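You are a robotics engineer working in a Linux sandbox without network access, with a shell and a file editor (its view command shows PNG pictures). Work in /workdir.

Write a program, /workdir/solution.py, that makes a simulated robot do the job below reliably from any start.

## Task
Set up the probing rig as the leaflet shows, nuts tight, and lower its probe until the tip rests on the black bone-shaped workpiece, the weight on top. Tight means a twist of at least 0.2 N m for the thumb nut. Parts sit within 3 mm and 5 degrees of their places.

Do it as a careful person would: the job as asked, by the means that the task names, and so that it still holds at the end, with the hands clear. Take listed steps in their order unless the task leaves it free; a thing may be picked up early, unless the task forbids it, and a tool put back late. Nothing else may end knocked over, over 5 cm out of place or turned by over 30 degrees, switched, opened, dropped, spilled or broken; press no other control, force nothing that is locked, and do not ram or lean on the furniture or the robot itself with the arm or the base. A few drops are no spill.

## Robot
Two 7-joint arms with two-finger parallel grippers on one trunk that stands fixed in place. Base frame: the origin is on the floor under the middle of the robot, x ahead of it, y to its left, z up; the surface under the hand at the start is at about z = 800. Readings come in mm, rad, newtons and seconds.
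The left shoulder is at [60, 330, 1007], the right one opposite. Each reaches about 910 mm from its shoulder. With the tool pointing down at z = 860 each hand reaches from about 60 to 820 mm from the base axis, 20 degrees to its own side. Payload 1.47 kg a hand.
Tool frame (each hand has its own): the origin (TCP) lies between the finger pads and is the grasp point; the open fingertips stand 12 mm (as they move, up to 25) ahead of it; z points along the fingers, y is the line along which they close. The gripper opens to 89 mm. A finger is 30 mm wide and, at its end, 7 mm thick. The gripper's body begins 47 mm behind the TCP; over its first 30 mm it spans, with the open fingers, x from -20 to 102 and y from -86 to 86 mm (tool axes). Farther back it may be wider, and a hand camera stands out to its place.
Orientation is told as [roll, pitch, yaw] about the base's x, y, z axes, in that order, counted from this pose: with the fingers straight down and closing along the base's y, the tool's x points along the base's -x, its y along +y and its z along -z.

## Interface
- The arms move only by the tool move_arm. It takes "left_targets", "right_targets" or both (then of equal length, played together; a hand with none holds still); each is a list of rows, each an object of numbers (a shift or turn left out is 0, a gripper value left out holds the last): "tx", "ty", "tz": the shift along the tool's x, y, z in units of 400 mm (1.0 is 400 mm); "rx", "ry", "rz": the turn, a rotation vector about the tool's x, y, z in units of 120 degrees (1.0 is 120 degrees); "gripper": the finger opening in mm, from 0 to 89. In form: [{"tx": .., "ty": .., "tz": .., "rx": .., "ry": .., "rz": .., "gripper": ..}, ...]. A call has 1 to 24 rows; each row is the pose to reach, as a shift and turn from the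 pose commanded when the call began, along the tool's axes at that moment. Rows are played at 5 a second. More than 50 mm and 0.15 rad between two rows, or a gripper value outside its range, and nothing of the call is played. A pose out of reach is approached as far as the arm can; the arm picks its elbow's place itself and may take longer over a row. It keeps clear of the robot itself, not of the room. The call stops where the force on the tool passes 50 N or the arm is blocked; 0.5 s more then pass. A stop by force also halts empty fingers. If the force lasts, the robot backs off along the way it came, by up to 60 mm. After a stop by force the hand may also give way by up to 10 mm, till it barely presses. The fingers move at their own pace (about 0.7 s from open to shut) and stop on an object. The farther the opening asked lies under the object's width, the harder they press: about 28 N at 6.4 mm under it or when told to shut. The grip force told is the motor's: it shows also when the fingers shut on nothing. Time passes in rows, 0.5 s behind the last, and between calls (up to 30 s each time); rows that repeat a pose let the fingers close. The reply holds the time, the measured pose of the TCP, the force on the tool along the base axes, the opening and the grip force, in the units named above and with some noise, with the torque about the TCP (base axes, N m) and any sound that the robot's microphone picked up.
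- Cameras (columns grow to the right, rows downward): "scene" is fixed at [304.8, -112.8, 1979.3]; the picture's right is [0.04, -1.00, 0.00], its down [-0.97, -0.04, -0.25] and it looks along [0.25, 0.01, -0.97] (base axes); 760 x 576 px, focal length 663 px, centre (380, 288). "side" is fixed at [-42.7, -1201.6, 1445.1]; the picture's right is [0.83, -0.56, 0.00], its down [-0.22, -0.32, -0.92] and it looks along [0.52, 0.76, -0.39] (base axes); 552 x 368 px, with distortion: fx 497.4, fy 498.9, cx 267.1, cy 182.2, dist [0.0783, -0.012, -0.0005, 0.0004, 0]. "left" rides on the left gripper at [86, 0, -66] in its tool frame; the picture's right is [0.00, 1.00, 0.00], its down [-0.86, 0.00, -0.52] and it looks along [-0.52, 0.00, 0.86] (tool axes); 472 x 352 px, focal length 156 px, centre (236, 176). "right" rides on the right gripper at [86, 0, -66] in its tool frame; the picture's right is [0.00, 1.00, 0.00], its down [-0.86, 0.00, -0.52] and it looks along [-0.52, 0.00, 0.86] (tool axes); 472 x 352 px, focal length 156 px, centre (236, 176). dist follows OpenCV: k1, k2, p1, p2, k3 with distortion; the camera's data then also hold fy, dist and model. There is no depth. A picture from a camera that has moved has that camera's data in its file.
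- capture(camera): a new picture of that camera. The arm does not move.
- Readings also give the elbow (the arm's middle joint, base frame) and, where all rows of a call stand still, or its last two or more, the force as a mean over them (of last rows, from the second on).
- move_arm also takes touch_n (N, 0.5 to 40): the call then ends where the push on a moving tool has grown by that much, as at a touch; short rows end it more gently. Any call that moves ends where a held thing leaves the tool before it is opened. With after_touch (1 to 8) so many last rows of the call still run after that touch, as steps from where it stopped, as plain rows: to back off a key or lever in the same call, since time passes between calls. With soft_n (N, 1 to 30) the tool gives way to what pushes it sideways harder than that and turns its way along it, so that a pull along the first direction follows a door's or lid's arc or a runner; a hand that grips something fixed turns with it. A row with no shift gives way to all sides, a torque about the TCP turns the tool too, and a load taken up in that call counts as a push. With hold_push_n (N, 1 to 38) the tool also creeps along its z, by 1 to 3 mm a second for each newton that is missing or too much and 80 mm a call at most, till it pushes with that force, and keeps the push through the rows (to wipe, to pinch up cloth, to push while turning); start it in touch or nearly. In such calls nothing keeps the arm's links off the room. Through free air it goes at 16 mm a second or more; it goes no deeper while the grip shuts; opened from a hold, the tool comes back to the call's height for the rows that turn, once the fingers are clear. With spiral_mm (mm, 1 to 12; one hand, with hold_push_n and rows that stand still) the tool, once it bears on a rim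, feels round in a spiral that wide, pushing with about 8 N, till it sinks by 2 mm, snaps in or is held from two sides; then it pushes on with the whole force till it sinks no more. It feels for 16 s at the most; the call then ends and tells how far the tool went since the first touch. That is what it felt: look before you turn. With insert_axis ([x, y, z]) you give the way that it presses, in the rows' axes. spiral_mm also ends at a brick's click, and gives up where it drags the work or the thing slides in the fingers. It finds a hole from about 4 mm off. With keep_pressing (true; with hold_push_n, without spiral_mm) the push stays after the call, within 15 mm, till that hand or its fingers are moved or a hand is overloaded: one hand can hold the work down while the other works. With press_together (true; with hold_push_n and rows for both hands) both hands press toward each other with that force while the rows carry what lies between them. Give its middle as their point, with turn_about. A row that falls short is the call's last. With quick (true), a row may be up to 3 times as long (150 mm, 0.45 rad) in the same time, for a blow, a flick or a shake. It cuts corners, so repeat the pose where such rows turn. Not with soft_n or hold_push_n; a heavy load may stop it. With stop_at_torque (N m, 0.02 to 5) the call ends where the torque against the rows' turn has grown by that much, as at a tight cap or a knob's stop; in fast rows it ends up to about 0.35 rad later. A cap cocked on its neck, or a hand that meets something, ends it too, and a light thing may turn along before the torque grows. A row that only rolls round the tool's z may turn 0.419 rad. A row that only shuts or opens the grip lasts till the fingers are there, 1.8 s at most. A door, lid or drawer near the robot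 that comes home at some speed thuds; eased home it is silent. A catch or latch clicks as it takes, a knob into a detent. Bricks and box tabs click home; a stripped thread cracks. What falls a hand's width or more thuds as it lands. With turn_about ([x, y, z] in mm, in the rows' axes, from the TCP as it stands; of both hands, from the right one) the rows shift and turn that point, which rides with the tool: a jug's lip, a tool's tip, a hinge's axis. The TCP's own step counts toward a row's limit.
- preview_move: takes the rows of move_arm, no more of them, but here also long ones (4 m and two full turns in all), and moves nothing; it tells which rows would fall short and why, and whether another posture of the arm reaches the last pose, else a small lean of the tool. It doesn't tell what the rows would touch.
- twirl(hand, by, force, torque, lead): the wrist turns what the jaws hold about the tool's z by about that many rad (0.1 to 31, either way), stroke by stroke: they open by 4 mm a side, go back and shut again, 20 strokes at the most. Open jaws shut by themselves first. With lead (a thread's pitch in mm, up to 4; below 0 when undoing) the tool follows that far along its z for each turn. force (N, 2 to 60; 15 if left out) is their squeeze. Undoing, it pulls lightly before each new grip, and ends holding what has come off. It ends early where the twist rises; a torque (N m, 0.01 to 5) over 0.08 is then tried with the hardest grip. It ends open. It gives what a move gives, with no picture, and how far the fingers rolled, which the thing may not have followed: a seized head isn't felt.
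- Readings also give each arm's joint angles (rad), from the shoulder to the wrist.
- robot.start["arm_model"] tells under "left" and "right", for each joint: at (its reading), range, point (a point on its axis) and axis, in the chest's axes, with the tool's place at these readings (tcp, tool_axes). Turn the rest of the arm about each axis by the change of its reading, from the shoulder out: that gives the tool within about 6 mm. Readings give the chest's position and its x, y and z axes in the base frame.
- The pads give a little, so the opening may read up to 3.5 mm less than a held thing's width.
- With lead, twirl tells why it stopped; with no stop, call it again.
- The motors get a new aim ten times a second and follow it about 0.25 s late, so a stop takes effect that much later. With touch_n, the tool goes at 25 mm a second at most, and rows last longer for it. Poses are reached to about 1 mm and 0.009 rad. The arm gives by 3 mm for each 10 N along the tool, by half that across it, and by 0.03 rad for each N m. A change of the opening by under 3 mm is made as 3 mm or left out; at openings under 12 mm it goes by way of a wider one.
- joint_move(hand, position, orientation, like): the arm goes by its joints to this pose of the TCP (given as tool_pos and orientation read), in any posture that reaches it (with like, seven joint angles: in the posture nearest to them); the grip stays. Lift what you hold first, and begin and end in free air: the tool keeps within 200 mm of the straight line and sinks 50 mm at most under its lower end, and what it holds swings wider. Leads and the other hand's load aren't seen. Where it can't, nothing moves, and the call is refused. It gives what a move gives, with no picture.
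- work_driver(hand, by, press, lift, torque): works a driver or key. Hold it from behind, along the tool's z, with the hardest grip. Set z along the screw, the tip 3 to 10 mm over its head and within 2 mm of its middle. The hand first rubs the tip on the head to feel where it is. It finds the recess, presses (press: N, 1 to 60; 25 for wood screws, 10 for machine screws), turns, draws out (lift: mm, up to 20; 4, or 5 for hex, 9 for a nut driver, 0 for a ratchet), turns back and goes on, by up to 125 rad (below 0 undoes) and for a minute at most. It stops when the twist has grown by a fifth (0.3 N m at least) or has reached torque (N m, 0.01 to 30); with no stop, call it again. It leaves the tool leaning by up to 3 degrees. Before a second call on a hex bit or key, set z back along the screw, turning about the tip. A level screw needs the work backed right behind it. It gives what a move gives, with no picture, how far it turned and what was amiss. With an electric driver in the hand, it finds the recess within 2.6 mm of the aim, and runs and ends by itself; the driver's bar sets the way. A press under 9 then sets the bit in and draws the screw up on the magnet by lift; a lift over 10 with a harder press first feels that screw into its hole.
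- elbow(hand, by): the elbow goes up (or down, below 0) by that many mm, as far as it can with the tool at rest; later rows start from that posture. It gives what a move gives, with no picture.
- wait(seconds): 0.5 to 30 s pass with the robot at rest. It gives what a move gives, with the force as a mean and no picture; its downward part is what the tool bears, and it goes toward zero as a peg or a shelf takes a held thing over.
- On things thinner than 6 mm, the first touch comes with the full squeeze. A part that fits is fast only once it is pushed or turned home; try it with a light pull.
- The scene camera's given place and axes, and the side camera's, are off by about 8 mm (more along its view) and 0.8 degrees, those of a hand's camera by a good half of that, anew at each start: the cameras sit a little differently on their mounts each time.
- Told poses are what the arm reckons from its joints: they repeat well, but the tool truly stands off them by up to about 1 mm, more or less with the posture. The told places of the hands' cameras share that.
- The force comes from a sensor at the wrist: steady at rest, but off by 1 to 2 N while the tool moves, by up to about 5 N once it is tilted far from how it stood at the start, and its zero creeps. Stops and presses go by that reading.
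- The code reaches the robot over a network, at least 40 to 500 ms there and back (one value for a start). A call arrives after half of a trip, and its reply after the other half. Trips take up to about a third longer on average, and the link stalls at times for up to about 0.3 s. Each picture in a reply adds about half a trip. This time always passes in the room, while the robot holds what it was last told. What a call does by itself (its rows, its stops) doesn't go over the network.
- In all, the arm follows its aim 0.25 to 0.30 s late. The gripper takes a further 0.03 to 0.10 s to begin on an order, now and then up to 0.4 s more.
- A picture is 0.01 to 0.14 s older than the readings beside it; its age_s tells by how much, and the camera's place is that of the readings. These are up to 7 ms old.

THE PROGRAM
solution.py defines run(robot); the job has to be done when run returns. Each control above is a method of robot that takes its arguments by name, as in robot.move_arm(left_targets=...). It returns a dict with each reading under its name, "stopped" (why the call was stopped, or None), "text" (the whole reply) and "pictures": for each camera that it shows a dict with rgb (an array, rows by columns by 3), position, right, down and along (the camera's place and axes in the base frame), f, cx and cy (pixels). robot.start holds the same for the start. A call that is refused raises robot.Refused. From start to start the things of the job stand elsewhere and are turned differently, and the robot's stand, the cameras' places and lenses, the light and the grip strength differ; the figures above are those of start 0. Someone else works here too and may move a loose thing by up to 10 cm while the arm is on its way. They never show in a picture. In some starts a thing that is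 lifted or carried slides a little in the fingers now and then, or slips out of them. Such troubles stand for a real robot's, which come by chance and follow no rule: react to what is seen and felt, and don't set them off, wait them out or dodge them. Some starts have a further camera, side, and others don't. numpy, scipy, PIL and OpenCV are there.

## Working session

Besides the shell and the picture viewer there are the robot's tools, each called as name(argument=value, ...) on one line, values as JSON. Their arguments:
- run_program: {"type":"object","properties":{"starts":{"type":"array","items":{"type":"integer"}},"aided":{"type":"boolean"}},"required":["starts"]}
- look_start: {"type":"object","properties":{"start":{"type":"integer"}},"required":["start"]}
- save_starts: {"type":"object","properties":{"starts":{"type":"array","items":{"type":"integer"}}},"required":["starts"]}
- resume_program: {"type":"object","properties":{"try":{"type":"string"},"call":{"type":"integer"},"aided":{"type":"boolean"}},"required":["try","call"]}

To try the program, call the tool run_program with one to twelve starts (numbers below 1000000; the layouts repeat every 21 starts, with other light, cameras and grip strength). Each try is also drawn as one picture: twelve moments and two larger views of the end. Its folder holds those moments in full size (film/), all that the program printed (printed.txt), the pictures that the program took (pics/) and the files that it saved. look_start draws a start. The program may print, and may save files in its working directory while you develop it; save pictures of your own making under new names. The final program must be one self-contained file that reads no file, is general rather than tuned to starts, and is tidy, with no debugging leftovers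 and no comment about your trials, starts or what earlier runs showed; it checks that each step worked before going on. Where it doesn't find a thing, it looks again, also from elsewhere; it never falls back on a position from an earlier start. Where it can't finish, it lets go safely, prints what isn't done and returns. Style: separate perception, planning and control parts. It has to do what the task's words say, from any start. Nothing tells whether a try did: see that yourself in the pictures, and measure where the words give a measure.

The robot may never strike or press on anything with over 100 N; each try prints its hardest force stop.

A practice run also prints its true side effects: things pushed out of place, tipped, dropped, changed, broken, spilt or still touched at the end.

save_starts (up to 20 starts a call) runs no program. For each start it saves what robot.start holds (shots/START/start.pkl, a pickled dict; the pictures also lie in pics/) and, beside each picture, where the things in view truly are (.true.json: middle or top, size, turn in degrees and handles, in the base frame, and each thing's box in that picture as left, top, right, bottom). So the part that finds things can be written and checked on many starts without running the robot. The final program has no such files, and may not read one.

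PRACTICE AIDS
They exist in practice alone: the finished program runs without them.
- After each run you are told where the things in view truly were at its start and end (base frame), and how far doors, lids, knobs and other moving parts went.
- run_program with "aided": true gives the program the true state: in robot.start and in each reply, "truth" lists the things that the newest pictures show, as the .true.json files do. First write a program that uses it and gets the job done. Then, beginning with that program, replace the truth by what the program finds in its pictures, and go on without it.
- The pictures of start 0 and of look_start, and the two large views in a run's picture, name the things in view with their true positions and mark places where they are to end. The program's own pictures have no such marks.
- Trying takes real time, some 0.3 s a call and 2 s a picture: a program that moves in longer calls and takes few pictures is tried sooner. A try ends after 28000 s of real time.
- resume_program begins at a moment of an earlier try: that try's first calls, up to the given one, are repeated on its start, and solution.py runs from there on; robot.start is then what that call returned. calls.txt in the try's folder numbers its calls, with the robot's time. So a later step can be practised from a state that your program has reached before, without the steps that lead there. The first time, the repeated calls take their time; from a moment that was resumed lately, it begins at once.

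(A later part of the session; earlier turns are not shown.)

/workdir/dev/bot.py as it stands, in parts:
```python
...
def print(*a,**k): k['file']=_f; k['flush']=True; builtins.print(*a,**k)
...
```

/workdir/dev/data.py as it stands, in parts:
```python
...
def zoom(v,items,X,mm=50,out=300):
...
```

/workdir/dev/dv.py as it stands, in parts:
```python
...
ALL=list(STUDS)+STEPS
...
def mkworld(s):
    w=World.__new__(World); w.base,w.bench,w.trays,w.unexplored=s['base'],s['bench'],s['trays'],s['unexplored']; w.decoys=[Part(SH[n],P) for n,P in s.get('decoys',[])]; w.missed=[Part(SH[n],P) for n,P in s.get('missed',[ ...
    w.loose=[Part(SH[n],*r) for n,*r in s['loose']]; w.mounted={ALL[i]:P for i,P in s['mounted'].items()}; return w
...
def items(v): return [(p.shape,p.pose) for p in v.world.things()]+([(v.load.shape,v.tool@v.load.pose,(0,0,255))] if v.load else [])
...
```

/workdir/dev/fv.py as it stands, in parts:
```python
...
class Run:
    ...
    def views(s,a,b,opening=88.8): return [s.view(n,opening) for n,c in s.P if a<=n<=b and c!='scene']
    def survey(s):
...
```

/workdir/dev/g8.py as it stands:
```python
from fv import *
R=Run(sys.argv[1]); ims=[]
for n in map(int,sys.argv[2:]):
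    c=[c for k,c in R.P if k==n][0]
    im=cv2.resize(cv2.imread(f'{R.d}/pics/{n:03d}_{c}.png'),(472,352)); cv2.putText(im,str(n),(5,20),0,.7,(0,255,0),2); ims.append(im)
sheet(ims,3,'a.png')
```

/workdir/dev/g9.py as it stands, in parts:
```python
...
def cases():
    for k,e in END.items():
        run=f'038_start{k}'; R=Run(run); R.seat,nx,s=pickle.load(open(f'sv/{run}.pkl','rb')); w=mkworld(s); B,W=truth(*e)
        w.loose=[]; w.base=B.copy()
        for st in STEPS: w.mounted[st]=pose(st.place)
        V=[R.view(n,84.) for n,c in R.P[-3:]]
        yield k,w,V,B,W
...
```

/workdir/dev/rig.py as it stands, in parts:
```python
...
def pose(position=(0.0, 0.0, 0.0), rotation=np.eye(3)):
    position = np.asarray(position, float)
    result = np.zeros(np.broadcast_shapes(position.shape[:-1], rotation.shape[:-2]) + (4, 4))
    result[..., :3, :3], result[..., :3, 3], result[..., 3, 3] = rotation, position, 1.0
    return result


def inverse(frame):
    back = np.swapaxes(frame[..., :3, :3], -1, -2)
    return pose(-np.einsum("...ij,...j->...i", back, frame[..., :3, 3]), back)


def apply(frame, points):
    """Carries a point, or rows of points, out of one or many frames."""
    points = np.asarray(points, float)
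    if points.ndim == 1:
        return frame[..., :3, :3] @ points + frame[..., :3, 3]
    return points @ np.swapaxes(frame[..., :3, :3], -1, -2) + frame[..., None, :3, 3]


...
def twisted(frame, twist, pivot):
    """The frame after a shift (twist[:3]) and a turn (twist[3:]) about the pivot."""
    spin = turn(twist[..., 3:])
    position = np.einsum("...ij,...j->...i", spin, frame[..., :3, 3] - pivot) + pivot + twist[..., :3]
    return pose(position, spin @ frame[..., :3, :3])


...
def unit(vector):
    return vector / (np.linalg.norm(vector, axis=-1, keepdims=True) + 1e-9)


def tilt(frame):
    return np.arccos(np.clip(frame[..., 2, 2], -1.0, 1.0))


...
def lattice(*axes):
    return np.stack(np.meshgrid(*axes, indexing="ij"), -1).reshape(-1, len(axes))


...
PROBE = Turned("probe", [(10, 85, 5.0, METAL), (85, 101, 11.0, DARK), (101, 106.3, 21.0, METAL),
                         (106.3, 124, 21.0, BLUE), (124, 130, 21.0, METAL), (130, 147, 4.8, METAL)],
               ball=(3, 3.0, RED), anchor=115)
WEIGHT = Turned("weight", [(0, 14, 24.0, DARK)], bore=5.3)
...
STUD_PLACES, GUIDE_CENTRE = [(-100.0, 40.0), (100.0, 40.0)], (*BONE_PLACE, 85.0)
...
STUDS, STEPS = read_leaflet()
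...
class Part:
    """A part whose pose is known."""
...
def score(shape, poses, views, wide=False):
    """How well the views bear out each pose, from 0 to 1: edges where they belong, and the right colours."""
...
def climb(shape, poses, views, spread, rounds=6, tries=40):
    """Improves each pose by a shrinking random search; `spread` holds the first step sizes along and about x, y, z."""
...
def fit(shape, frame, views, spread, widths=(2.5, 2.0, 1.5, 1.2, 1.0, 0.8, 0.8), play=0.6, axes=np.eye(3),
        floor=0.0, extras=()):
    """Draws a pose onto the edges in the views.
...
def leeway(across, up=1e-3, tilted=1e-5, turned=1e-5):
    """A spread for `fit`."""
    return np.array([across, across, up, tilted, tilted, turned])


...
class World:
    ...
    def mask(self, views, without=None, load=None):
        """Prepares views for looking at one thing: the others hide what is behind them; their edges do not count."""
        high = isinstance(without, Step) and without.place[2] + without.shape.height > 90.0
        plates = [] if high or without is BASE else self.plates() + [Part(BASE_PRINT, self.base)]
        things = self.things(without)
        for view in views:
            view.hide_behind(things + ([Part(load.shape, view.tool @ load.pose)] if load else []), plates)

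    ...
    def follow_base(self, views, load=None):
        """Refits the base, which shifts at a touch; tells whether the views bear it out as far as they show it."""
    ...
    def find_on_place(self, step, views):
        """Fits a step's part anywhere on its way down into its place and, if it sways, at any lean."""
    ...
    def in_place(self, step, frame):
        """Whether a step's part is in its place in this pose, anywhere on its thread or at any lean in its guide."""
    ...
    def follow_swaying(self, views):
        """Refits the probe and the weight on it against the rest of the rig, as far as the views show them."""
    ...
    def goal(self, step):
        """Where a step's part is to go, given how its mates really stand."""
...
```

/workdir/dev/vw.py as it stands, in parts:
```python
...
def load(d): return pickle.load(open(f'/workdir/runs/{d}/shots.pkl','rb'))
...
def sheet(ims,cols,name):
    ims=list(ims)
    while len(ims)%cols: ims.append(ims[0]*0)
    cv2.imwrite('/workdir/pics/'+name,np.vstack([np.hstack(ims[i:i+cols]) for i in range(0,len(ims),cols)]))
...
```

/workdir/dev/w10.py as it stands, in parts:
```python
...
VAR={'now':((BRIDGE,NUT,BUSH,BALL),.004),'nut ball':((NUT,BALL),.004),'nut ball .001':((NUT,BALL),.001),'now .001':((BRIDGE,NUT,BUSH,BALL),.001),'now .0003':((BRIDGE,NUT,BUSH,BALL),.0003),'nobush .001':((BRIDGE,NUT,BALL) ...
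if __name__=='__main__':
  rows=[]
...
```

View /workdir/runs/039_start199/film.png

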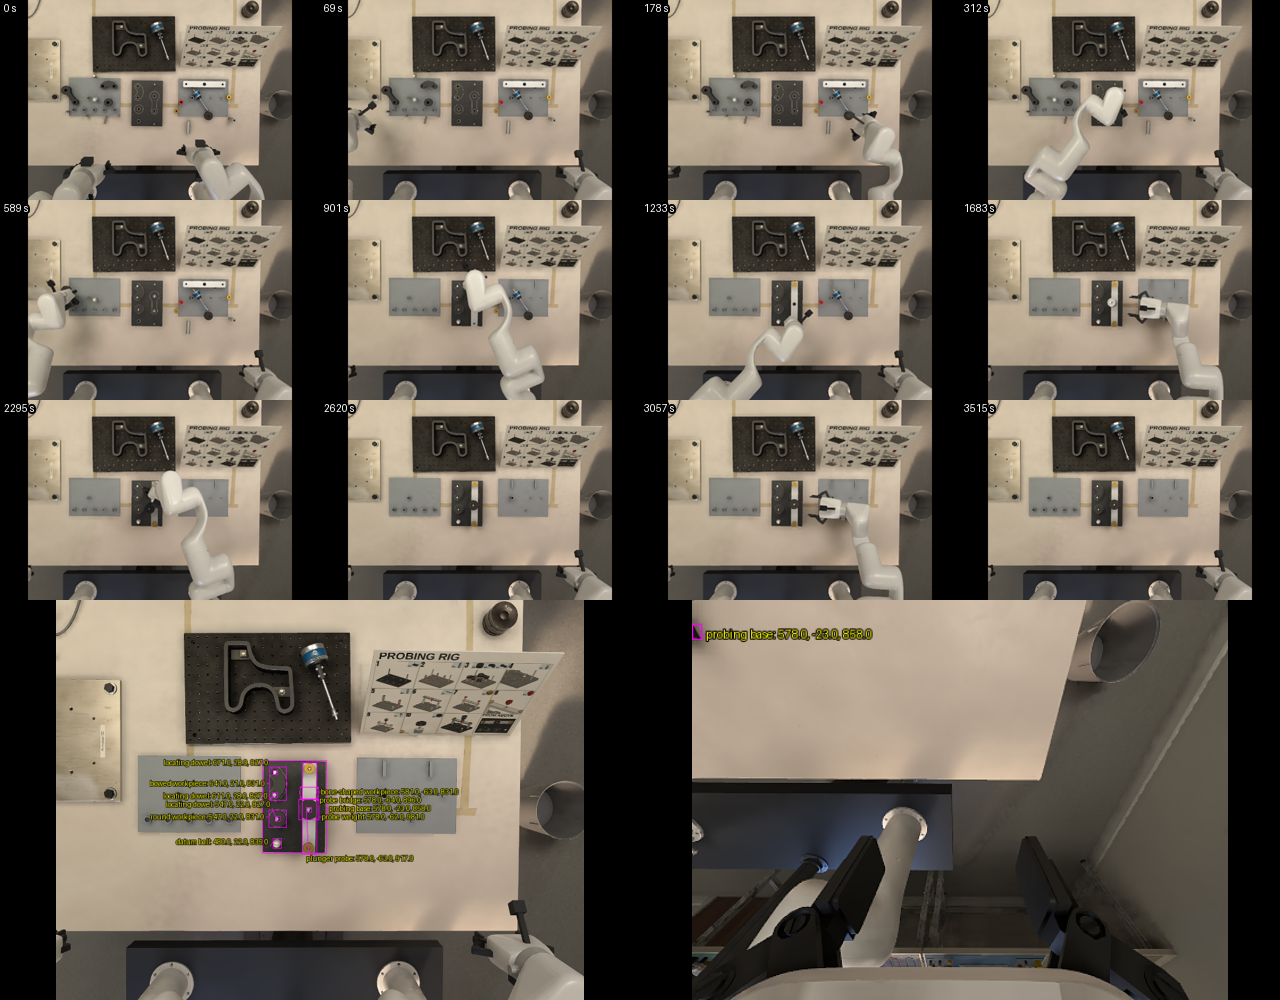

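```bash
cd /workdir/dev && python3 - <<'X'
from fv import *
R=Run('039_start199')
print(' '.join(f'{n}{c[0]}:{int(R.T.get(n,0))}' for n,c in R.P if 1650<R.T.get(n,0)<2700))
X
```

```text
995r:1650 1009r:1678 1015r:1683 1018r:1689 1023r:1695 1038r:1723 1044r:1731 1047r:1735 1054r:1744 1068r:1764 1074r:1774 1078r:1779 1085r:1793 1099r:1814 1105r:1822 1108r:1825 1114r:1831 1117r:1836 1125r:1849 1128r:1855 1137r:1869 1140r:1872 1146r:1878 1152r:1889 1155r:1896 1165r:1910 1170r:1916 1174r:1920 1178r:1925 1183r:1931 1189r:1941 1196r:1953 1203r:1962 1207r:1967 1211r:1971 1216r:1979 1222r:1989 1229r:2003 1235r:2010 1239r:2021 1243r:2024 1248r:2033 1253r:2039 1261r:2053 1266r:2059 1270r:2070 1275r:2074 1280r:2083 1286r:2092 1301r:2119 1307r:2125 1310r:2131 1317r:2140 1332r:2167 1339r:2174 1342r:2180 1349r:2191 1364r:2216 1370r:2222 1373r:2229 1380r:2240 1395r:2264 1401r:2270 1404r:2276 1412r:2289 1427r:2313 1433r:2321 1436r:2326 1443r:2338 1458r:2361 1464r:2369 1467r:2374 1474r:2385 1490r:2410 1496r:2420 1499r:2422 1506r:2435 1521r:2461 1527r:2472 1530r:2474 1537r:2489 1552r:2512 1558r:2522 1561r:2525 1569r:2539 1584r:2564 1590r:2574 1593r:2576 1600r:2590 1615r:2614 1621r:2625 1624r:2629 1631r:2638 1647r:2661 1653r:2668 1656r:2678 1663r:2687
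```

```bash
cd /workdir/dev && python3 g8.py 039_start199 1125 1128 1137 1140 1146 1152 1155 1170 1174 1178 1183 1189
```

```text
(no output)
```

View /workdir/pics/a.png

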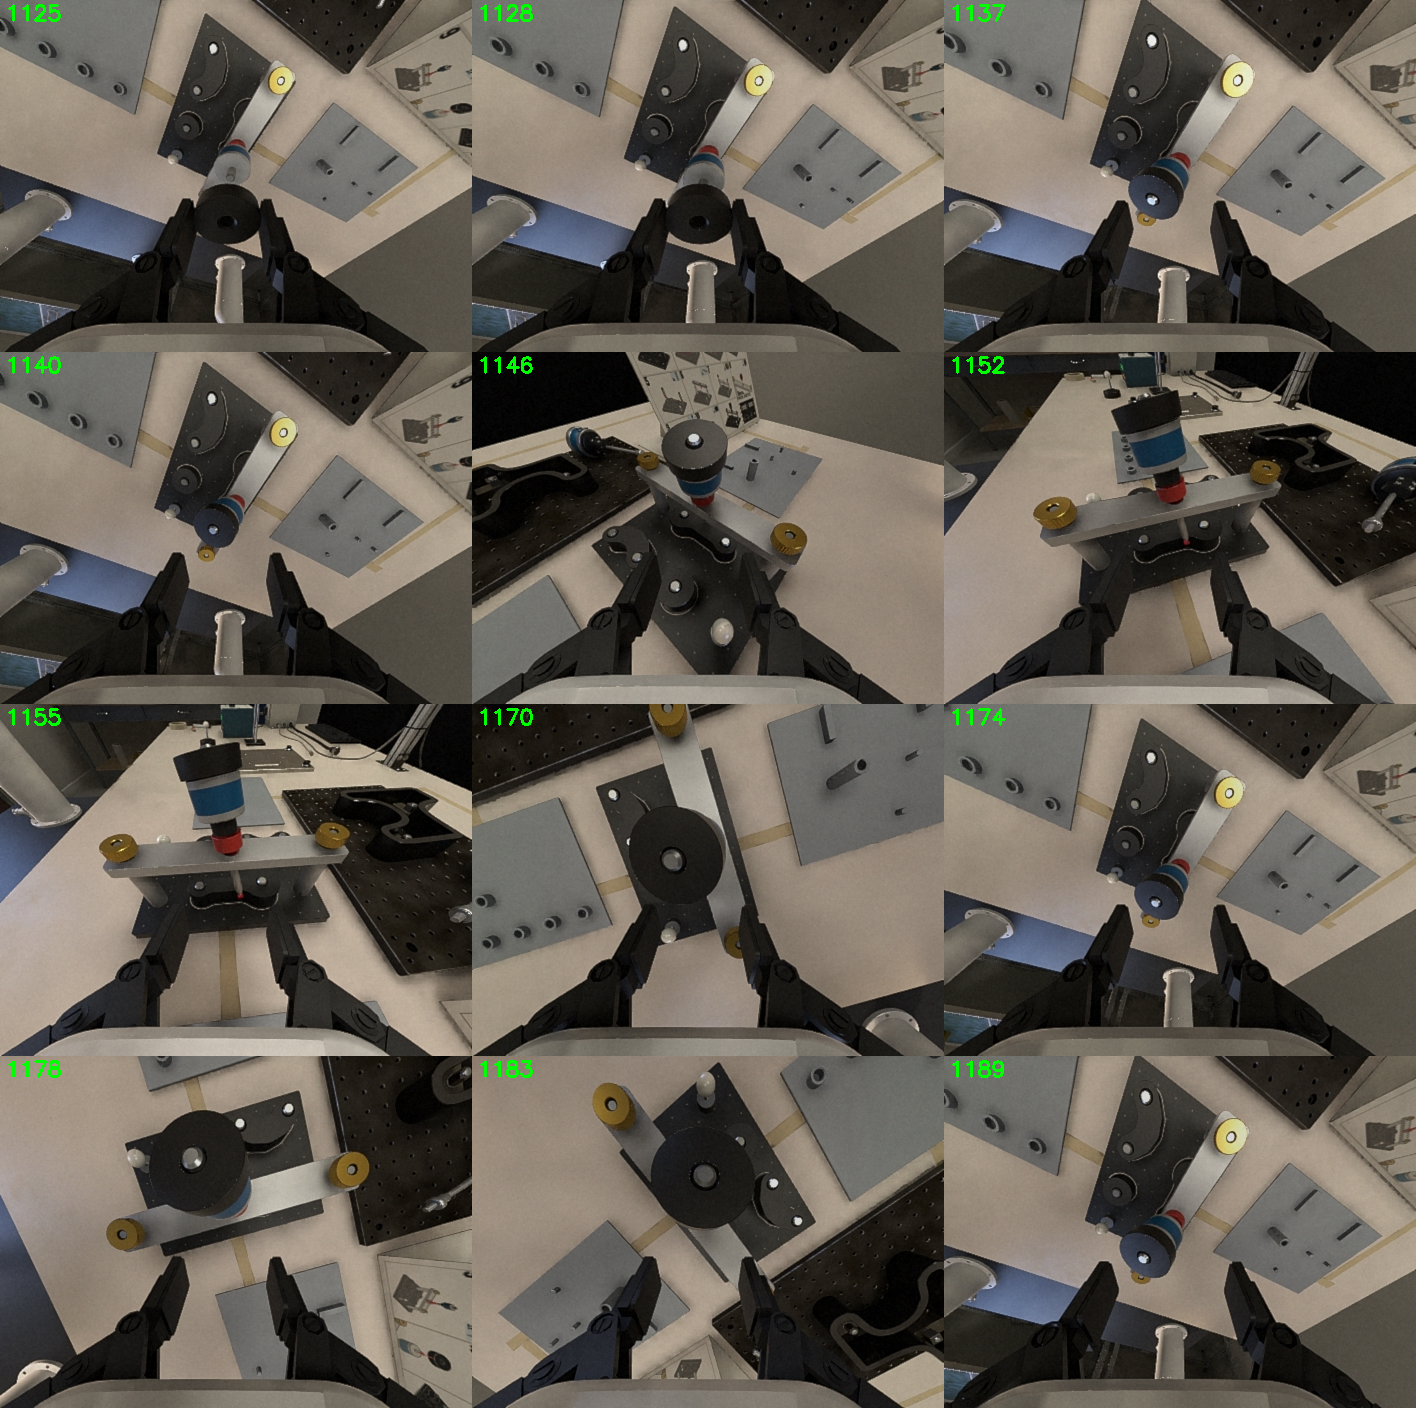

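```bash
cd /workdir/dev && cat > h2.py <<'X'
from fv import *
def prep(run):
    R=Run(run)
    if not os.path.exists(f'sv/{run}.pkl'):
        w=R.survey()
        pickle.dump((R.seat,R.next,dict(base=w.base,bench=w.bench,trays=list(w.trays),loose=[(p.shape.name,p.pose,p.support,p.examined) for p in w.loose],mounted={ALL.index(s):P for s,P in w.mounted.items()},unexplored=[])),open(f'sv/{run}.pkl','wb'))
    R.seat,nx,s=pickle.load(open(f'sv/{run}.pkl','rb')); return R,mkworld(s)
PR,WE=STEPS[15],STEPS[16]
def tell(w,st,f):
    real, planned = (apply(one, st.shape.anchor) - apply(w.base, GUIDE_CENTRE) for one in (f.pose, w.goal(st)))
    print(st.shape.name,'sup %.2f seen %d'%(f.support,f.seen),'tilt %.1f lean %.1f'%(np.degrees(tilt(f.pose)),np.degrees(np.arccos(unit(real)[2]))),real,'dr %.1f'%(np.linalg.norm(real)-np.linalg.norm(planned)),w.in_place(st,f.pose))
if __name__=='__main__':
    R,w=prep('039_start199'); w.loose=[]
    for st in STEPS[:16]: w.mounted[st]=pose(st.place)
    V=R.views(1105,1114,70); w.follow_base(V); w.follow_swaying(V); print(w.base[:3,3],np.degrees(tilt(w.mounted[PR])))
    V=R.views(1137,1155,70); w.follow_base(V); f=w.find_on_place(WE,V); tell(w,WE,f); tell(w,PR,w.find_on_place(PR,V))
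    sheet([zoom(v,[(WEIGHT,f.pose)],apply(f.pose,WEIGHT.anchor),60,400) for v in V],3,'a.png')
X
python3 h2.py; awk '$1>=1155 && $1<=1300 {printf "%s:%s:%s ", $1,$2,substr($4,1,2)}' ../runs/039_start199/calls.txt
```

```text
[577.52 -22.52 818.  ] 4.592404469797312
weight sup 0.19 seen 416 tilt 11.5 lean 19.3 [-12.18  18.59  63.55] dr -11.3 True
probe sup 0.40 seen 2248 tilt 14.4 lean 18.8 [-7.56 11.82 41.17] dr -12.5 True
1155:1896.1:jo 1156:1897.2:wa 1157:1897.4:ca 1158:1898.4:mo 1159:1900.9:mo 1160:1903.2:mo 1161:1905.8:jo 1162:1907.0:jo 1163:1908.1:wa 1164:1908.3:ca 1165:1910.7:jo 1166:1912.9:jo 1167:1914.3:jo 1168:1915.3:jo 1169:1916.5:wa 1170:1916.6:ca 1171:1917.8:jo 1172:1919.6:jo 1173:1920.7:wa 1174:1920.9:ca 1175:1923.3:jo 1176:1924.3:jo 1177:1925.5:wa 1178:1925.7:ca 1179:1926.8:jo 1180:1928.8:jo 1181:1929.9:jo 1182:1931.1:wa 1183:1931.2:ca 1184:1935.5:mo 1185:1936.7:jo 1186:1939.3:jo 1187:1940.5:wa 1188:1940.6:ca 1189:1941.6:mo 1190:1944.0:mo 1191:1946.3:mo 1192:1948.6:jo 1193:1950.9:jo 1194:1952.1:jo 1195:1953.3:wa 1196:1953.4:ca 1197:1954.6:jo 1198:1956.9:jo 1199:1958.1:jo 1200:1959.3:wa 1201:1959.4:ca 1202:1960.6:jo 1203:1962.4:jo 1204:1963.5:wa 1205:1963.7:ca 1206:1966.1:jo 1207:1967.1:jo 1208:1968.3:wa 1209:1968.4:ca 1210:1969.6:jo 1211:1971.5:jo 1212:1972.8:jo 1213:1974.0:wa 1214:1974.1:ca 1215:1978.2:mo 1216:1979.3:jo 1217:1982.0:jo 1218:1984.7:jo 1219:1985.8:wa 1220:1986.0:ca 1221:1987.0:mo 1222:1989.5:mo 1223:1991.5:mo 1224:1994.0:mo 1225:1996.4:mo 1226:1997.6:mo 1227:1998.9:mo 1228:2000.6:mo 1229:2003.1:mo 1230:2004.4:jo 1231:2005.9:jo 1232:2007.5:jo 1233:2008.8:jo 1234:2009.9:wa 1235:2010.1:ca 1236:2012.5:jo 1237:2015.7:jo 1238:2019.5:jo 1239:2021.1:jo 1240:2022.2:wa 1241:2022.4:ca 1242:2023.7:jo 1243:2024.8:wa 1244:2025.0:ca 1245:2026.9:mo 1246:2028.2:jo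 1247:2030.9:jo 1248:2033.5:jo 1249:2034.6:jo 1250:2035.8:wa 1251:2035.9:ca 1252:2036.9:mo 1253:2039.4:mo 1254:2040.9:mo 1255:2042.5:mo 1256:2045.6:mo 1257:2046.9:mo 1258:2048.2:mo 1259:2049.7:mo 1260:2052.2:mo 1261:2053.6:jo 1262:2055.2:jo 1263:2056.8:jo 1264:2058.1:jo 1265:2059.2:wa 1266:2059.4:ca 1267:2061.8:jo 1268:2065.5:jo 1269:2068.5:jo 1270:2070.1:jo 1271:2071.2:wa 1272:2071.4:ca 1273:2072.7:jo 1274:2073.8:wa 1275:2074.0:ca 1276:2075.9:mo 1277:2077.1:jo 1278:2079.7:jo 1279:2082.4:jo 1280:2083.5:jo 1281:2084.6:wa 1282:2084.8:ca 1283:2085.8:mo 1284:2088.3:mo 1285:2090.3:mo 1286:2092.0:mo 1287:2094.9:mo 1288:2096.1:mo 1289:2097.2:mo 1290:2098.9:mo 1291:2101.4:mo 1292:2102.7:jo 1293:2104.3:jo 1294:2105.9:jo 1295:2107.2:jo 1296:2108.3:wa 1297:2108.4:ca 1298:2110.9:jo 1299:2114.6:jo 1300:2117.6:jo 
```

View /workdir/pics/a.png

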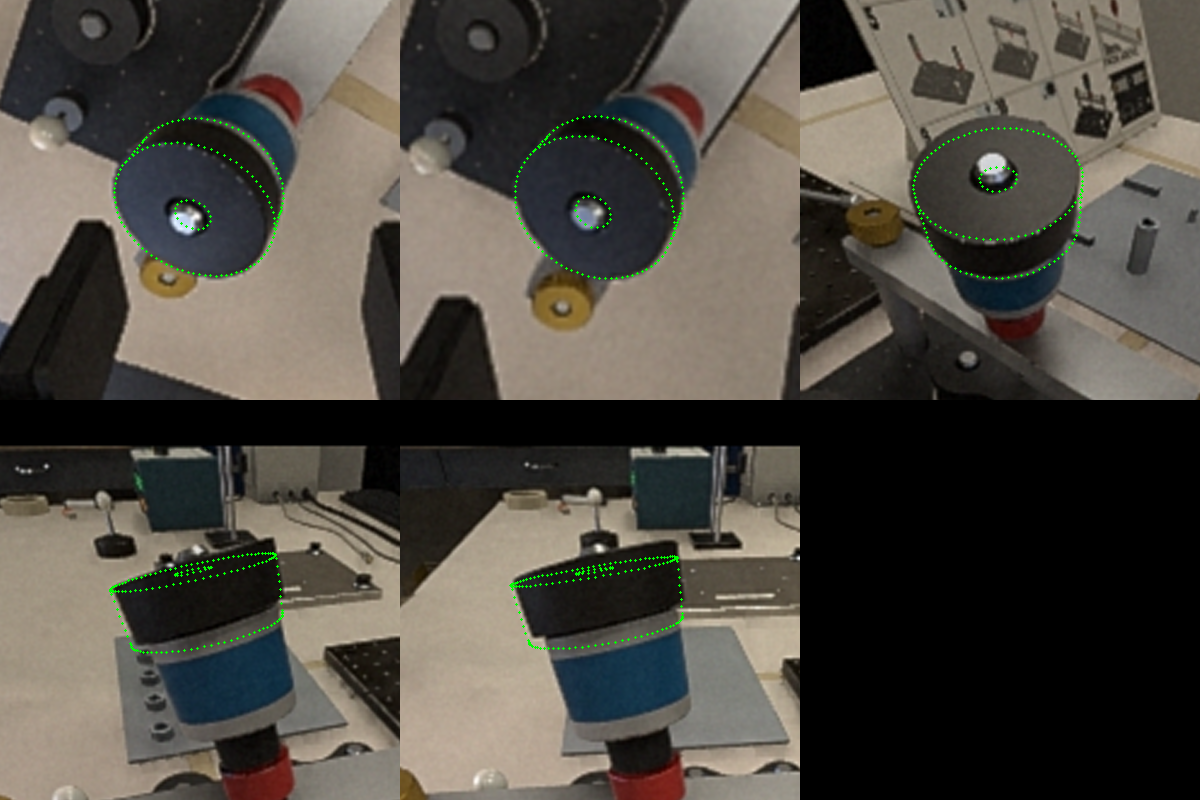

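```bash
cd /workdir/dev && python3 g8.py 039_start199 1196 1222 1235 1239 1253 1266 1270 1301 1307 1653 1656 1663; python3 - <<'X'
from fv import *
R=Run('039_start199')
print(' '.join(f'{n}{c[0]}' for n,c in R.P if 1660<n))
X
```

```text
1663r 1678r 1684r 1687r 1690s 1694r 1697r 1700r 1703r 1706r 1712r 1715r 1718r 1721r 1724r 1729l 1732l 1735l 1738l 1741l 1747l 1750l 1753l 1756l 1759l 1762l 1766l 1770l 1774l 1778l 1782l 1787l 1791l 1795l 1799l 1803l 1807l 1811l 1815l 1819l 1823l 1828l 1832l 1837r 1841r 1845r 1849r 1853r 1857r 1861r 1865r 1869r 1873r 1877r 1881r 1886r 1890r 1894r 1898r 1904r 1910r 1915r 1920r 1924r 1929r 1933r 1939r 1956r 1962r 1966r 1973r 1989r 1995r 1998r 2005r 2021r 2027r 2030r 2037r 2055r 2061r 2064r 2071r 2088r 2094r 2097r 2104r 2120r 2126r 2129r 2136r 2154r 2160r 2163r 2169r 2174r 2182r 2185r 2190l 2195l 2201l 2208l
```

View /workdir/pics/a.png

```text
The path /workdir/pics/a.png does not exist. Please provide a valid path.
```

```bash
cd /workdir/dev && python3 g8.py 039_start199 1196 1222 1235 1239 1266 1270 1307 1653 1684 1694 1915 1956
```

```text
(no output)
```

View /workdir/pics/a.png

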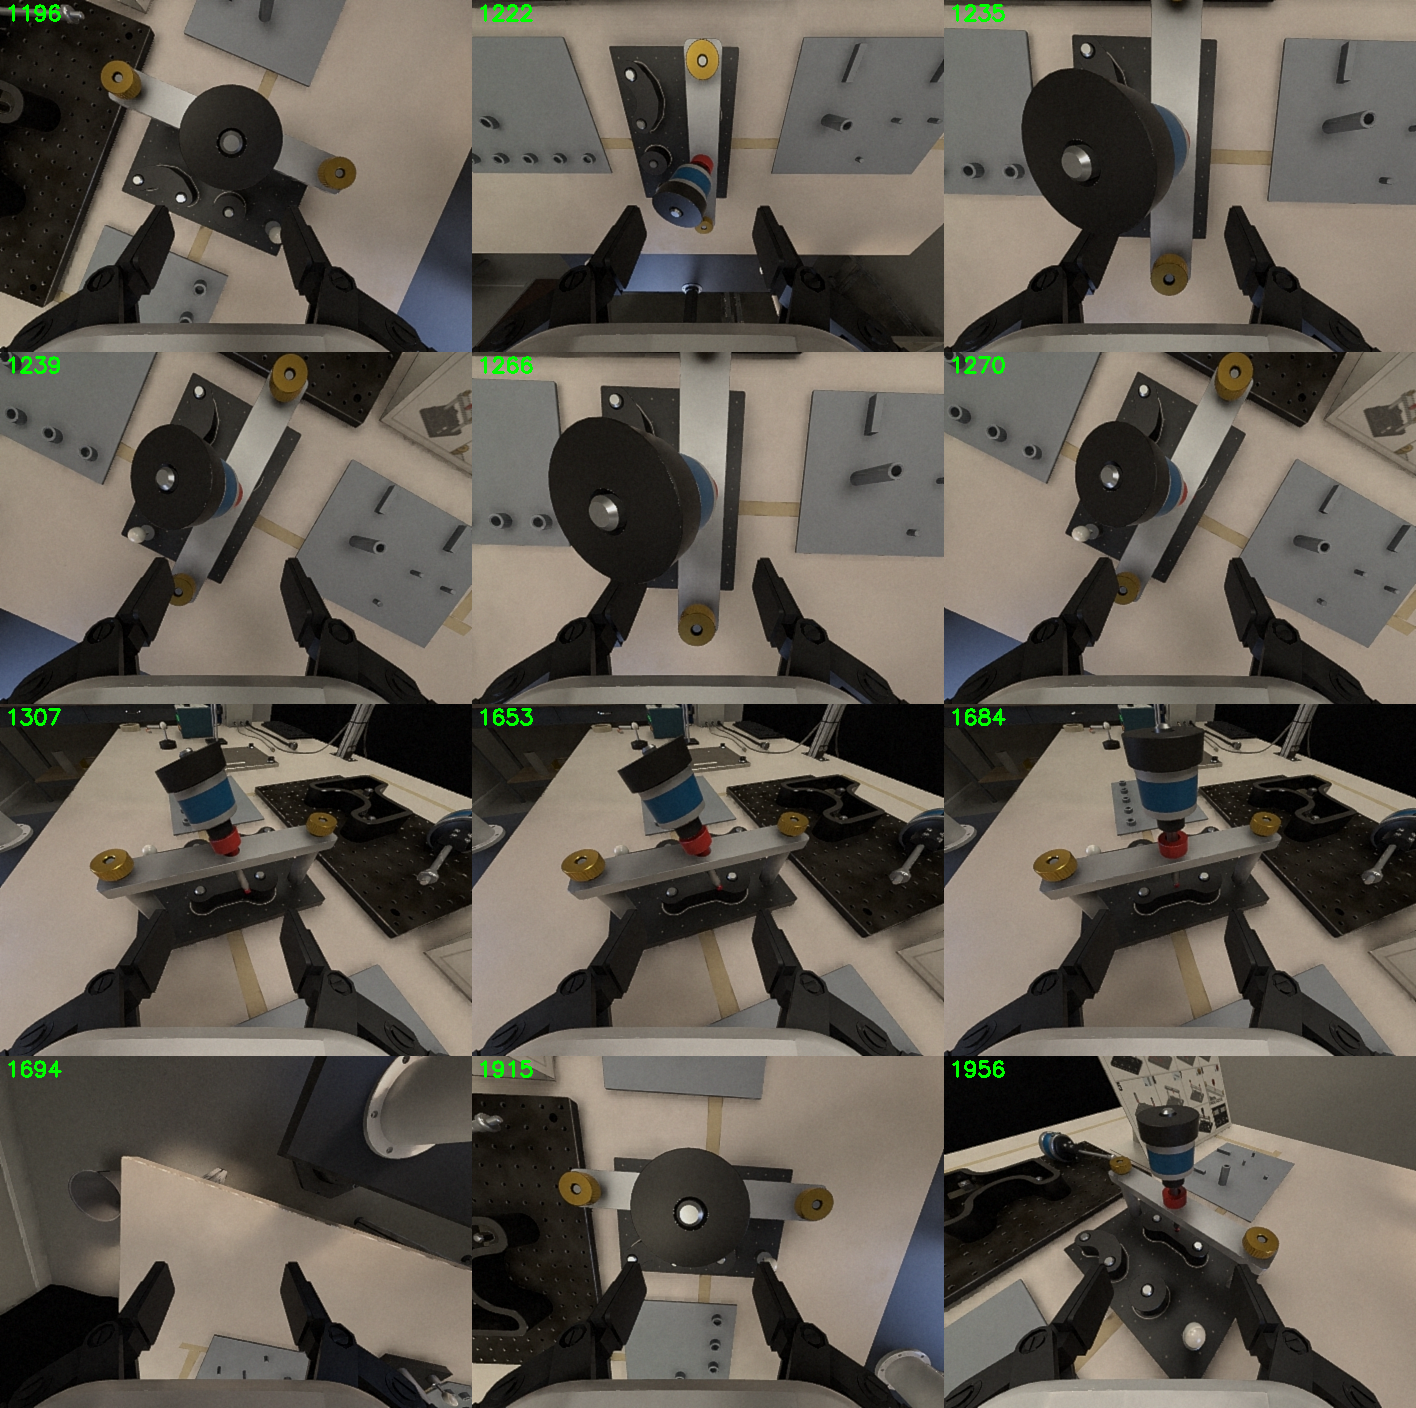

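```bash
cd /workdir/dev && cat > h3.py <<'X'
from h2 import *
R,w=prep('039_start199'); w.loose=[]
for st in STEPS[:16]: w.mounted[st]=pose(st.place)
V=R.views(1105,1114,70); w.follow_base(V)
top=Part(WEIGHT,pose(np.subtract(WE.place,PR.place))); ims=[]
for a,b in ((1146,1155),(1170,1183),(1196,1216),(1301,1310),(1427,1436),(1647,1656),(1678,1687)):
    V=R.views(a,b,84); w.mask(V,PR); G=apply(w.base,GUIDE_CENTRE)
    l=np.arange(-.6,.61,.04); P=twisted(w.goal(PR),lattice([0.],[0.],[0,-6,-13.],l,l,[0.]),G)
    sc=score(PROBE,P,V,True)+score(WEIGHT,P@top.pose,V,True); P=P[np.argsort(-sc)[:8]]
    P,_=climb(PROBE,P,V,np.array([1.5,1.5,1.5,.03,.03,0]))
    f=max((fit(PROBE,p,V,leeway(3,3,.05),extras=[top]) for p in P),key=lambda f:f.support)
    L=inverse(w.base)@f.pose; ax=L[:3,2]; cross=L[:3,3]+ax*(85-L[2,3])/ax[2]
    print(a,'sup %.2f tilt %.1f'%(f.support,np.degrees(tilt(f.pose))),'axis',ax[:2],'tip',L[:3,3]-[0,40,26],'at guide',cross[:2]-[0,40],'sunk %.1f'%((85-L[2,3])/ax[2]-59))
    tell(w,PR,w.find_on_place(PR,V)); w.follow_swaying(V); tell(w,WE,w.find_on_place(WE,V))
    ims.append(zoom(V[-1],[(PROBE,f.pose),(WEIGHT,f.pose@top.pose)],G+[0,0,10],90,400))
sheet(ims[:6],3,'a.png')
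X
python3 h3.py; sed -n '/^class Planner/,$p' ../src/d_planning.py
```

```text
1146 sup 0.54 tilt 18.1 axis [ 0.16 -0.27] tip [-10.76  17.99  -6.63] at guide [ 0.29 -0.47] sunk 10.1
probe sup 0.37 seen 1532 tilt 13.8 lean 17.4 [-6.71 10.99 41.18] dr -12.9 True
weight sup 0.27 seen 564 tilt 13.0 lean 22.8 [ 0.89 29.22 69.56] dr -5.7 True
1170 sup 0.42 tilt 18.4 axis [ 0.16 -0.27] tip [-10.83  18.28  -6.26] at guide [ 0.42 -0.35] sunk 9.8
probe sup 0.35 seen 2001 tilt 12.4 lean 17.2 [-7.62 13.14 49.02] dr -4.7 True
weight sup 0.20 seen 1674 tilt 0.6 lean 18.1 [-12.78  21.69  77.21] dr -0.3 True
1196 sup 0.35 tilt 18.1 axis [ 0.15 -0.27] tip [-9.37 17.96 -6.07] at guide [ 0.93 -0.71] sunk 9.5
probe sup 0.28 seen 3597 tilt 17.0 lean 18.3 [-7.83 13.19 46.33] dr -7.2 True
weight sup 0.16 seen 3115 tilt 1.4 lean 17.7 [-12.    21.57  77.18] dr -0.4 True
1301 sup 0.55 tilt 21.3 axis [ 0.28 -0.24] tip [-17.3   15.17  -4.49] at guide [ 1.45 -0.92] sunk 9.1
probe sup 0.36 seen 1637 tilt 19.7 lean 21.3 [-15.39   9.42  46.28] dr -6.3 True
weight sup 0.21 seen 986 tilt 4.5 lean 21.8 [-21.06  23.07  78.16] dr 0.4 True
1427 sup 0.55 tilt 21.7 axis [ 0.23 -0.29] tip [-14.75  19.63  -4.39] at guide [ 1.17 -0.  ] sunk 9.2
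probe sup 0.36 seen 1614 tilt 19.0 lean 20.1 [-12.79  11.19  46.42] dr -6.6 True
weight sup 0.08 seen 97 tilt 11.9 lean 36.0 [-22.3   36.76  59.2 ] dr -10.2 False
1647 sup 0.50 tilt 21.5 axis [ 0.32 -0.18] tip [-18.89  10.54  -0.95] at guide [ 1.72 -1.06] sunk 5.4
probe sup 0.46 seen 1682 tilt 23.6 lean 24.3 [-17.36  11.24  45.74] dr -5.8 False
weight sup 0.06 seen 156 tilt 7.6 lean 30.9 [-28.19  24.25  62.03] dr -11.1 False
1678 sup 0.54 tilt 3.6 axis [ 0.02 -0.06] tip [-0.5   3.78 -0.75] at guide [0.42 0.16] sunk 0.9
probe sup 0.48 seen 1827 tilt 3.5 lean 3.5 [-1.35  3.12 55.3 ] dr -0.6 True
weight sup 0.57 seen 933 tilt 1.6 lean 4.3 [-2.05  5.54 77.88] dr -0.4 True
class Planner:
    """Chooses which part to take next, with which arm and how."""

    def __init__(self, world, arms):
        self.world, self.arms, self.shunned, self.snags = world, arms, [], []

    def next_move(self, step):
        """The part to move next for a step, a move for it if it can be grasped, and whether that move mounts it."""
        world = self.world
        in_the_way = world.in_the_way(step)
        parts = sorted(world.at_hand(step.shape),
                       key=lambda part: (part not in in_the_way, abs(part.pose[2, 2]) < 0.95, -part.support))
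        blockers = [other for other in in_the_way if other.shape is not step.shape]
        if not blockers:
            for part in parts:
                if not world.lying_over(part) and (way := self._towards(step, part, world.terrain(part))):
                    return part, *way
            blockers = [other for part in parts for other in world.lying_over(part)]
            blockers += [part for part in parts if not part.shape.round and tilt(part.pose) > 0.8]
        stuck = []
        for other in blockers or self._crowding_out(step, parts):
            if move := self.clearing(other):
                return other, move, False
            stuck.append(other)
        return (stuck or parts)[0], None, False

    def nudging(self, part):
        """How to draw a part that cannot be grasped towards more room, with the shut fingertips on top of it.

        Gives the arm's number, its stance at the start, and the shift."""
        terrain, whole = self.world.terrain(part), self.world.terrain()
        self.snags.append(Part(part.shape, part.pose))
        snags = [old.centre for old in self.snags if old.shape is part.shape]
        shifts, shift_prices = ways_out(part, self.world, self.arms, snags)
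        tools, prices = pressing_poses(part, len(self.snags))
        prices += crowding(whole, raised(tools, 4.0), 0.0)
        free = np.argsort(prices)[:min(np.isfinite(prices).sum(), 900)]
        tools, prices, best, limit = tools[free], prices[free], None, np.inf
        for number, arm in enumerate(self.arms if len(tools) else ()):
            joints, awkward = arm.solve(tools)
            awkward = np.maximum(awkward, arm.solve(raised(tools, 35.0), joints)[1])
            starts = np.where(whole.headroom(arm.forearm(joints), 19.5) > 10.0, prices + 0.3 * awkward, np.inf)
            for price, shift in sorted(zip(shift_prices, shifts), key=lambda pair: pair[0]):
                left = np.argsort(starts)[:min(np.sum(starts + price < limit), 80)]
                if not len(left):
                    break
                path = np.outer(spaced(0.0, 1.0, 12.0 / np.linalg.norm(shift))[1:], shift)
                crowded = np.max([crowding(terrain, shifted(tools[left], way), 0.0) for way in path], 0)
                costs = starts[left] + price + 0.5 * crowded
                if costs.min() < limit:
                    costs += 0.1 * arm.solve(shifted(tools[left], shift + 35.0 * UP), joints[left])[1]
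                if costs.min() < limit:
                    limit, k = costs.min(), left[costs.argmin()]
                    best = number, Stance(part.pose, tools[k], joints[k]), shift
        if best is None:
            raise Setback(f"there is no way to take the {part.shape.name}", part.centre)
        return best

    def cut_short(self, move):
        """The move changed so that the held part goes to a rest on the table, or else back to where it came from."""
        shape = move.source.grasps.shape
        rests = self._rests(Part(shape, move.source.frame), self.world.terrain())
        for lying in (False, True):
            costs = {rest: rest.rate(np.array([move.grasp]))[move.arm, 0] for rest in rests(lying)}
            if costs and np.isfinite(min(costs.values())):
                return Move(move.cost, move.arm, move.grasp, move.source, min(costs, key=costs.get))
        return Move(move.cost, move.arm, move.grasp, move.source, move.source)

    def on_the_spot(self, step):
        """A move that tells how to hold a step's part where it is mounted; a nut has to be held along its axis."""
        gap, skews, off_axis = (RELEASE_GAP, NUT_SKEWS, np.inf) if step.thread else (SWAYING_GAP, SQUARE, 0.0)
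        seat = Station(step.shape, self.world.goal(step), self.arms, self.world.terrain(step), 0.0, gap, skews,
                       off_axis, self.shunned)
        if (move := plan_move(seat, seat)) is None:
            raise Setback(f"there is no way to take the {step.shape.name} in its place")
        return move

    def clearing(self, part):
        """A move that sets a part aside, or None."""
        terrain = self.world.terrain(part)
        rests = self._rests(part, terrain)
        for source, lying in itertools.product(self._sources(part, terrain), (False, True)):
            if moves := [move for rest in rests(lying) if (move := plan_move(source, rest))]:
                return min(moves, key=lambda move: move.cost)
        return None

    def drawing_near(self, allowance):
        """How to drag the base by a stud that is too far off for its nut to be turned, or None.

        Gives the arm's number, its stance with one open finger behind the stud, and the pull."""
        world, terrain = self.world, self.world.terrain()
        ways = [(number, foot, (arm.shoulder - foot) * [1.0, 1.0, 0.0])
                for foot in (world.goal(stud)[:3, 3] for stud in STUDS) for number, arm in enumerate(self.arms)]
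        number, foot, way = max((min(pair, key=lambda one: np.linalg.norm(one[2])) for pair in (ways[:2], ways[2:])),
                                key=lambda one: np.linalg.norm(one[2]))
        excess = np.linalg.norm(way) - SCREWING_REACH
        if excess < 0.0 or allowance < 8.0:
            return None
        turns, sides, skews, heights = lattice(np.arange(-0.75, 0.8, 0.15), [-1.0, 1.0], [0.0, 0.06, 0.12, 0.2],
                                               np.arange(62.0, 104.0, 8.0)).T
        directions = about("z", turns) @ unit(way)
        lengths = np.minimum((excess + 14.0) / np.cos(turns), allowance)
        rotations = (turn(np.cross(directions, UP) * -skews[:, None])
                     @ tool_rotation(np.arctan2(directions[:, 1], directions[:, 0]) + sides * np.pi / 2))
        slack = 7.0 + skews * (STUD_HEIGHT - heights)
        ahead = WIDE_OPEN / 2 - STUD.radius - slack
        tools = pose(foot + np.outer(heights, UP) + directions * ahead[:, None], rotations)
        joints, awkward = self.arms[number].solve(tools)
        costs = (crowding(terrain, tools, WIDE_OPEN) + 0.3 * awkward + 3.0 * skews + 0.04 * heights + np.abs(turns)
                 + 0.3 * np.maximum(excess - lengths * np.cos(turns), 0.0))
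        costs += self.arms[number].solve(raised(tools, STUD_HEIGHT + 25.0 - heights), joints)[1] * 0.3
        rims = apply(world.base, at_height(walk(BASE_OUTLINE, 5.0)[0], 0.0)) + (directions * lengths[:, None])[:, None]
        plates = [plate for plate in world.plates() if plate.shape is not BASE]
        for price, parts in ((0.5, plates), (0.15, world.loose)):
            beside = Terrain(0.0, [piece for part in parts for piece in part.pieces()])
            costs += price * np.sum(beside.height(rims, 3.0) > 0.0, 1)
        best = np.argmin(costs)
        if not np.isfinite(costs[best]):
            return None
        return number, Stance(world.base, tools[best], joints[best]), directions[best] * (lengths + slack)[best]

    def _crowding_out(self, step, parts):
        """The loose parts without which one of the given parts could be brought to the step's place."""
        world = self.world
        for part, other in itertools.product(parts, world.loose):
            nearness = min(apart(other.centre, point) for point in (part.centre, world.goal(step)[:3, 3]))
            if (other is not part and nearness < part.shape.size + other.shape.size + 90.0
                    and self._towards(step, part, world.terrain(part, other))):
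                yield other

    def _towards(self, step, part, terrain):
        goal, rests = self._goal(step, terrain), self._rests(part, terrain)
        for source in self._sources(part, terrain):
            if move := plan_transfer(source, goal, rests):
                return move, move.target is goal
        return None

    def _sources(self, part, terrain):
        depth = max(0.0, -terrain.headroom(part.skin, 9.0))
        for skews in (SQUARE, PICK_SKEWS):
            yield Station(part.shape, part.pose, self.arms, terrain, depth, PICK_GAP, skews, shunned=self.shunned)

    def _goal(self, step, terrain):
        return Station(step.shape, self.world.goal(step), self.arms, terrain, step.stroke, RELEASE_GAP,
                       off_axis=1.0 * (step.thread > 0.0), shunned=self.shunned)

    def _rests(self, part, terrain):
        spots = functools.cache(lambda: free_spots(self.world.bench, terrain, self.arms, part.centre, part.shape.size))
        return functools.cache(lambda lying: rest_stations(part.shape, spots(), self.arms, terrain, lying))
```

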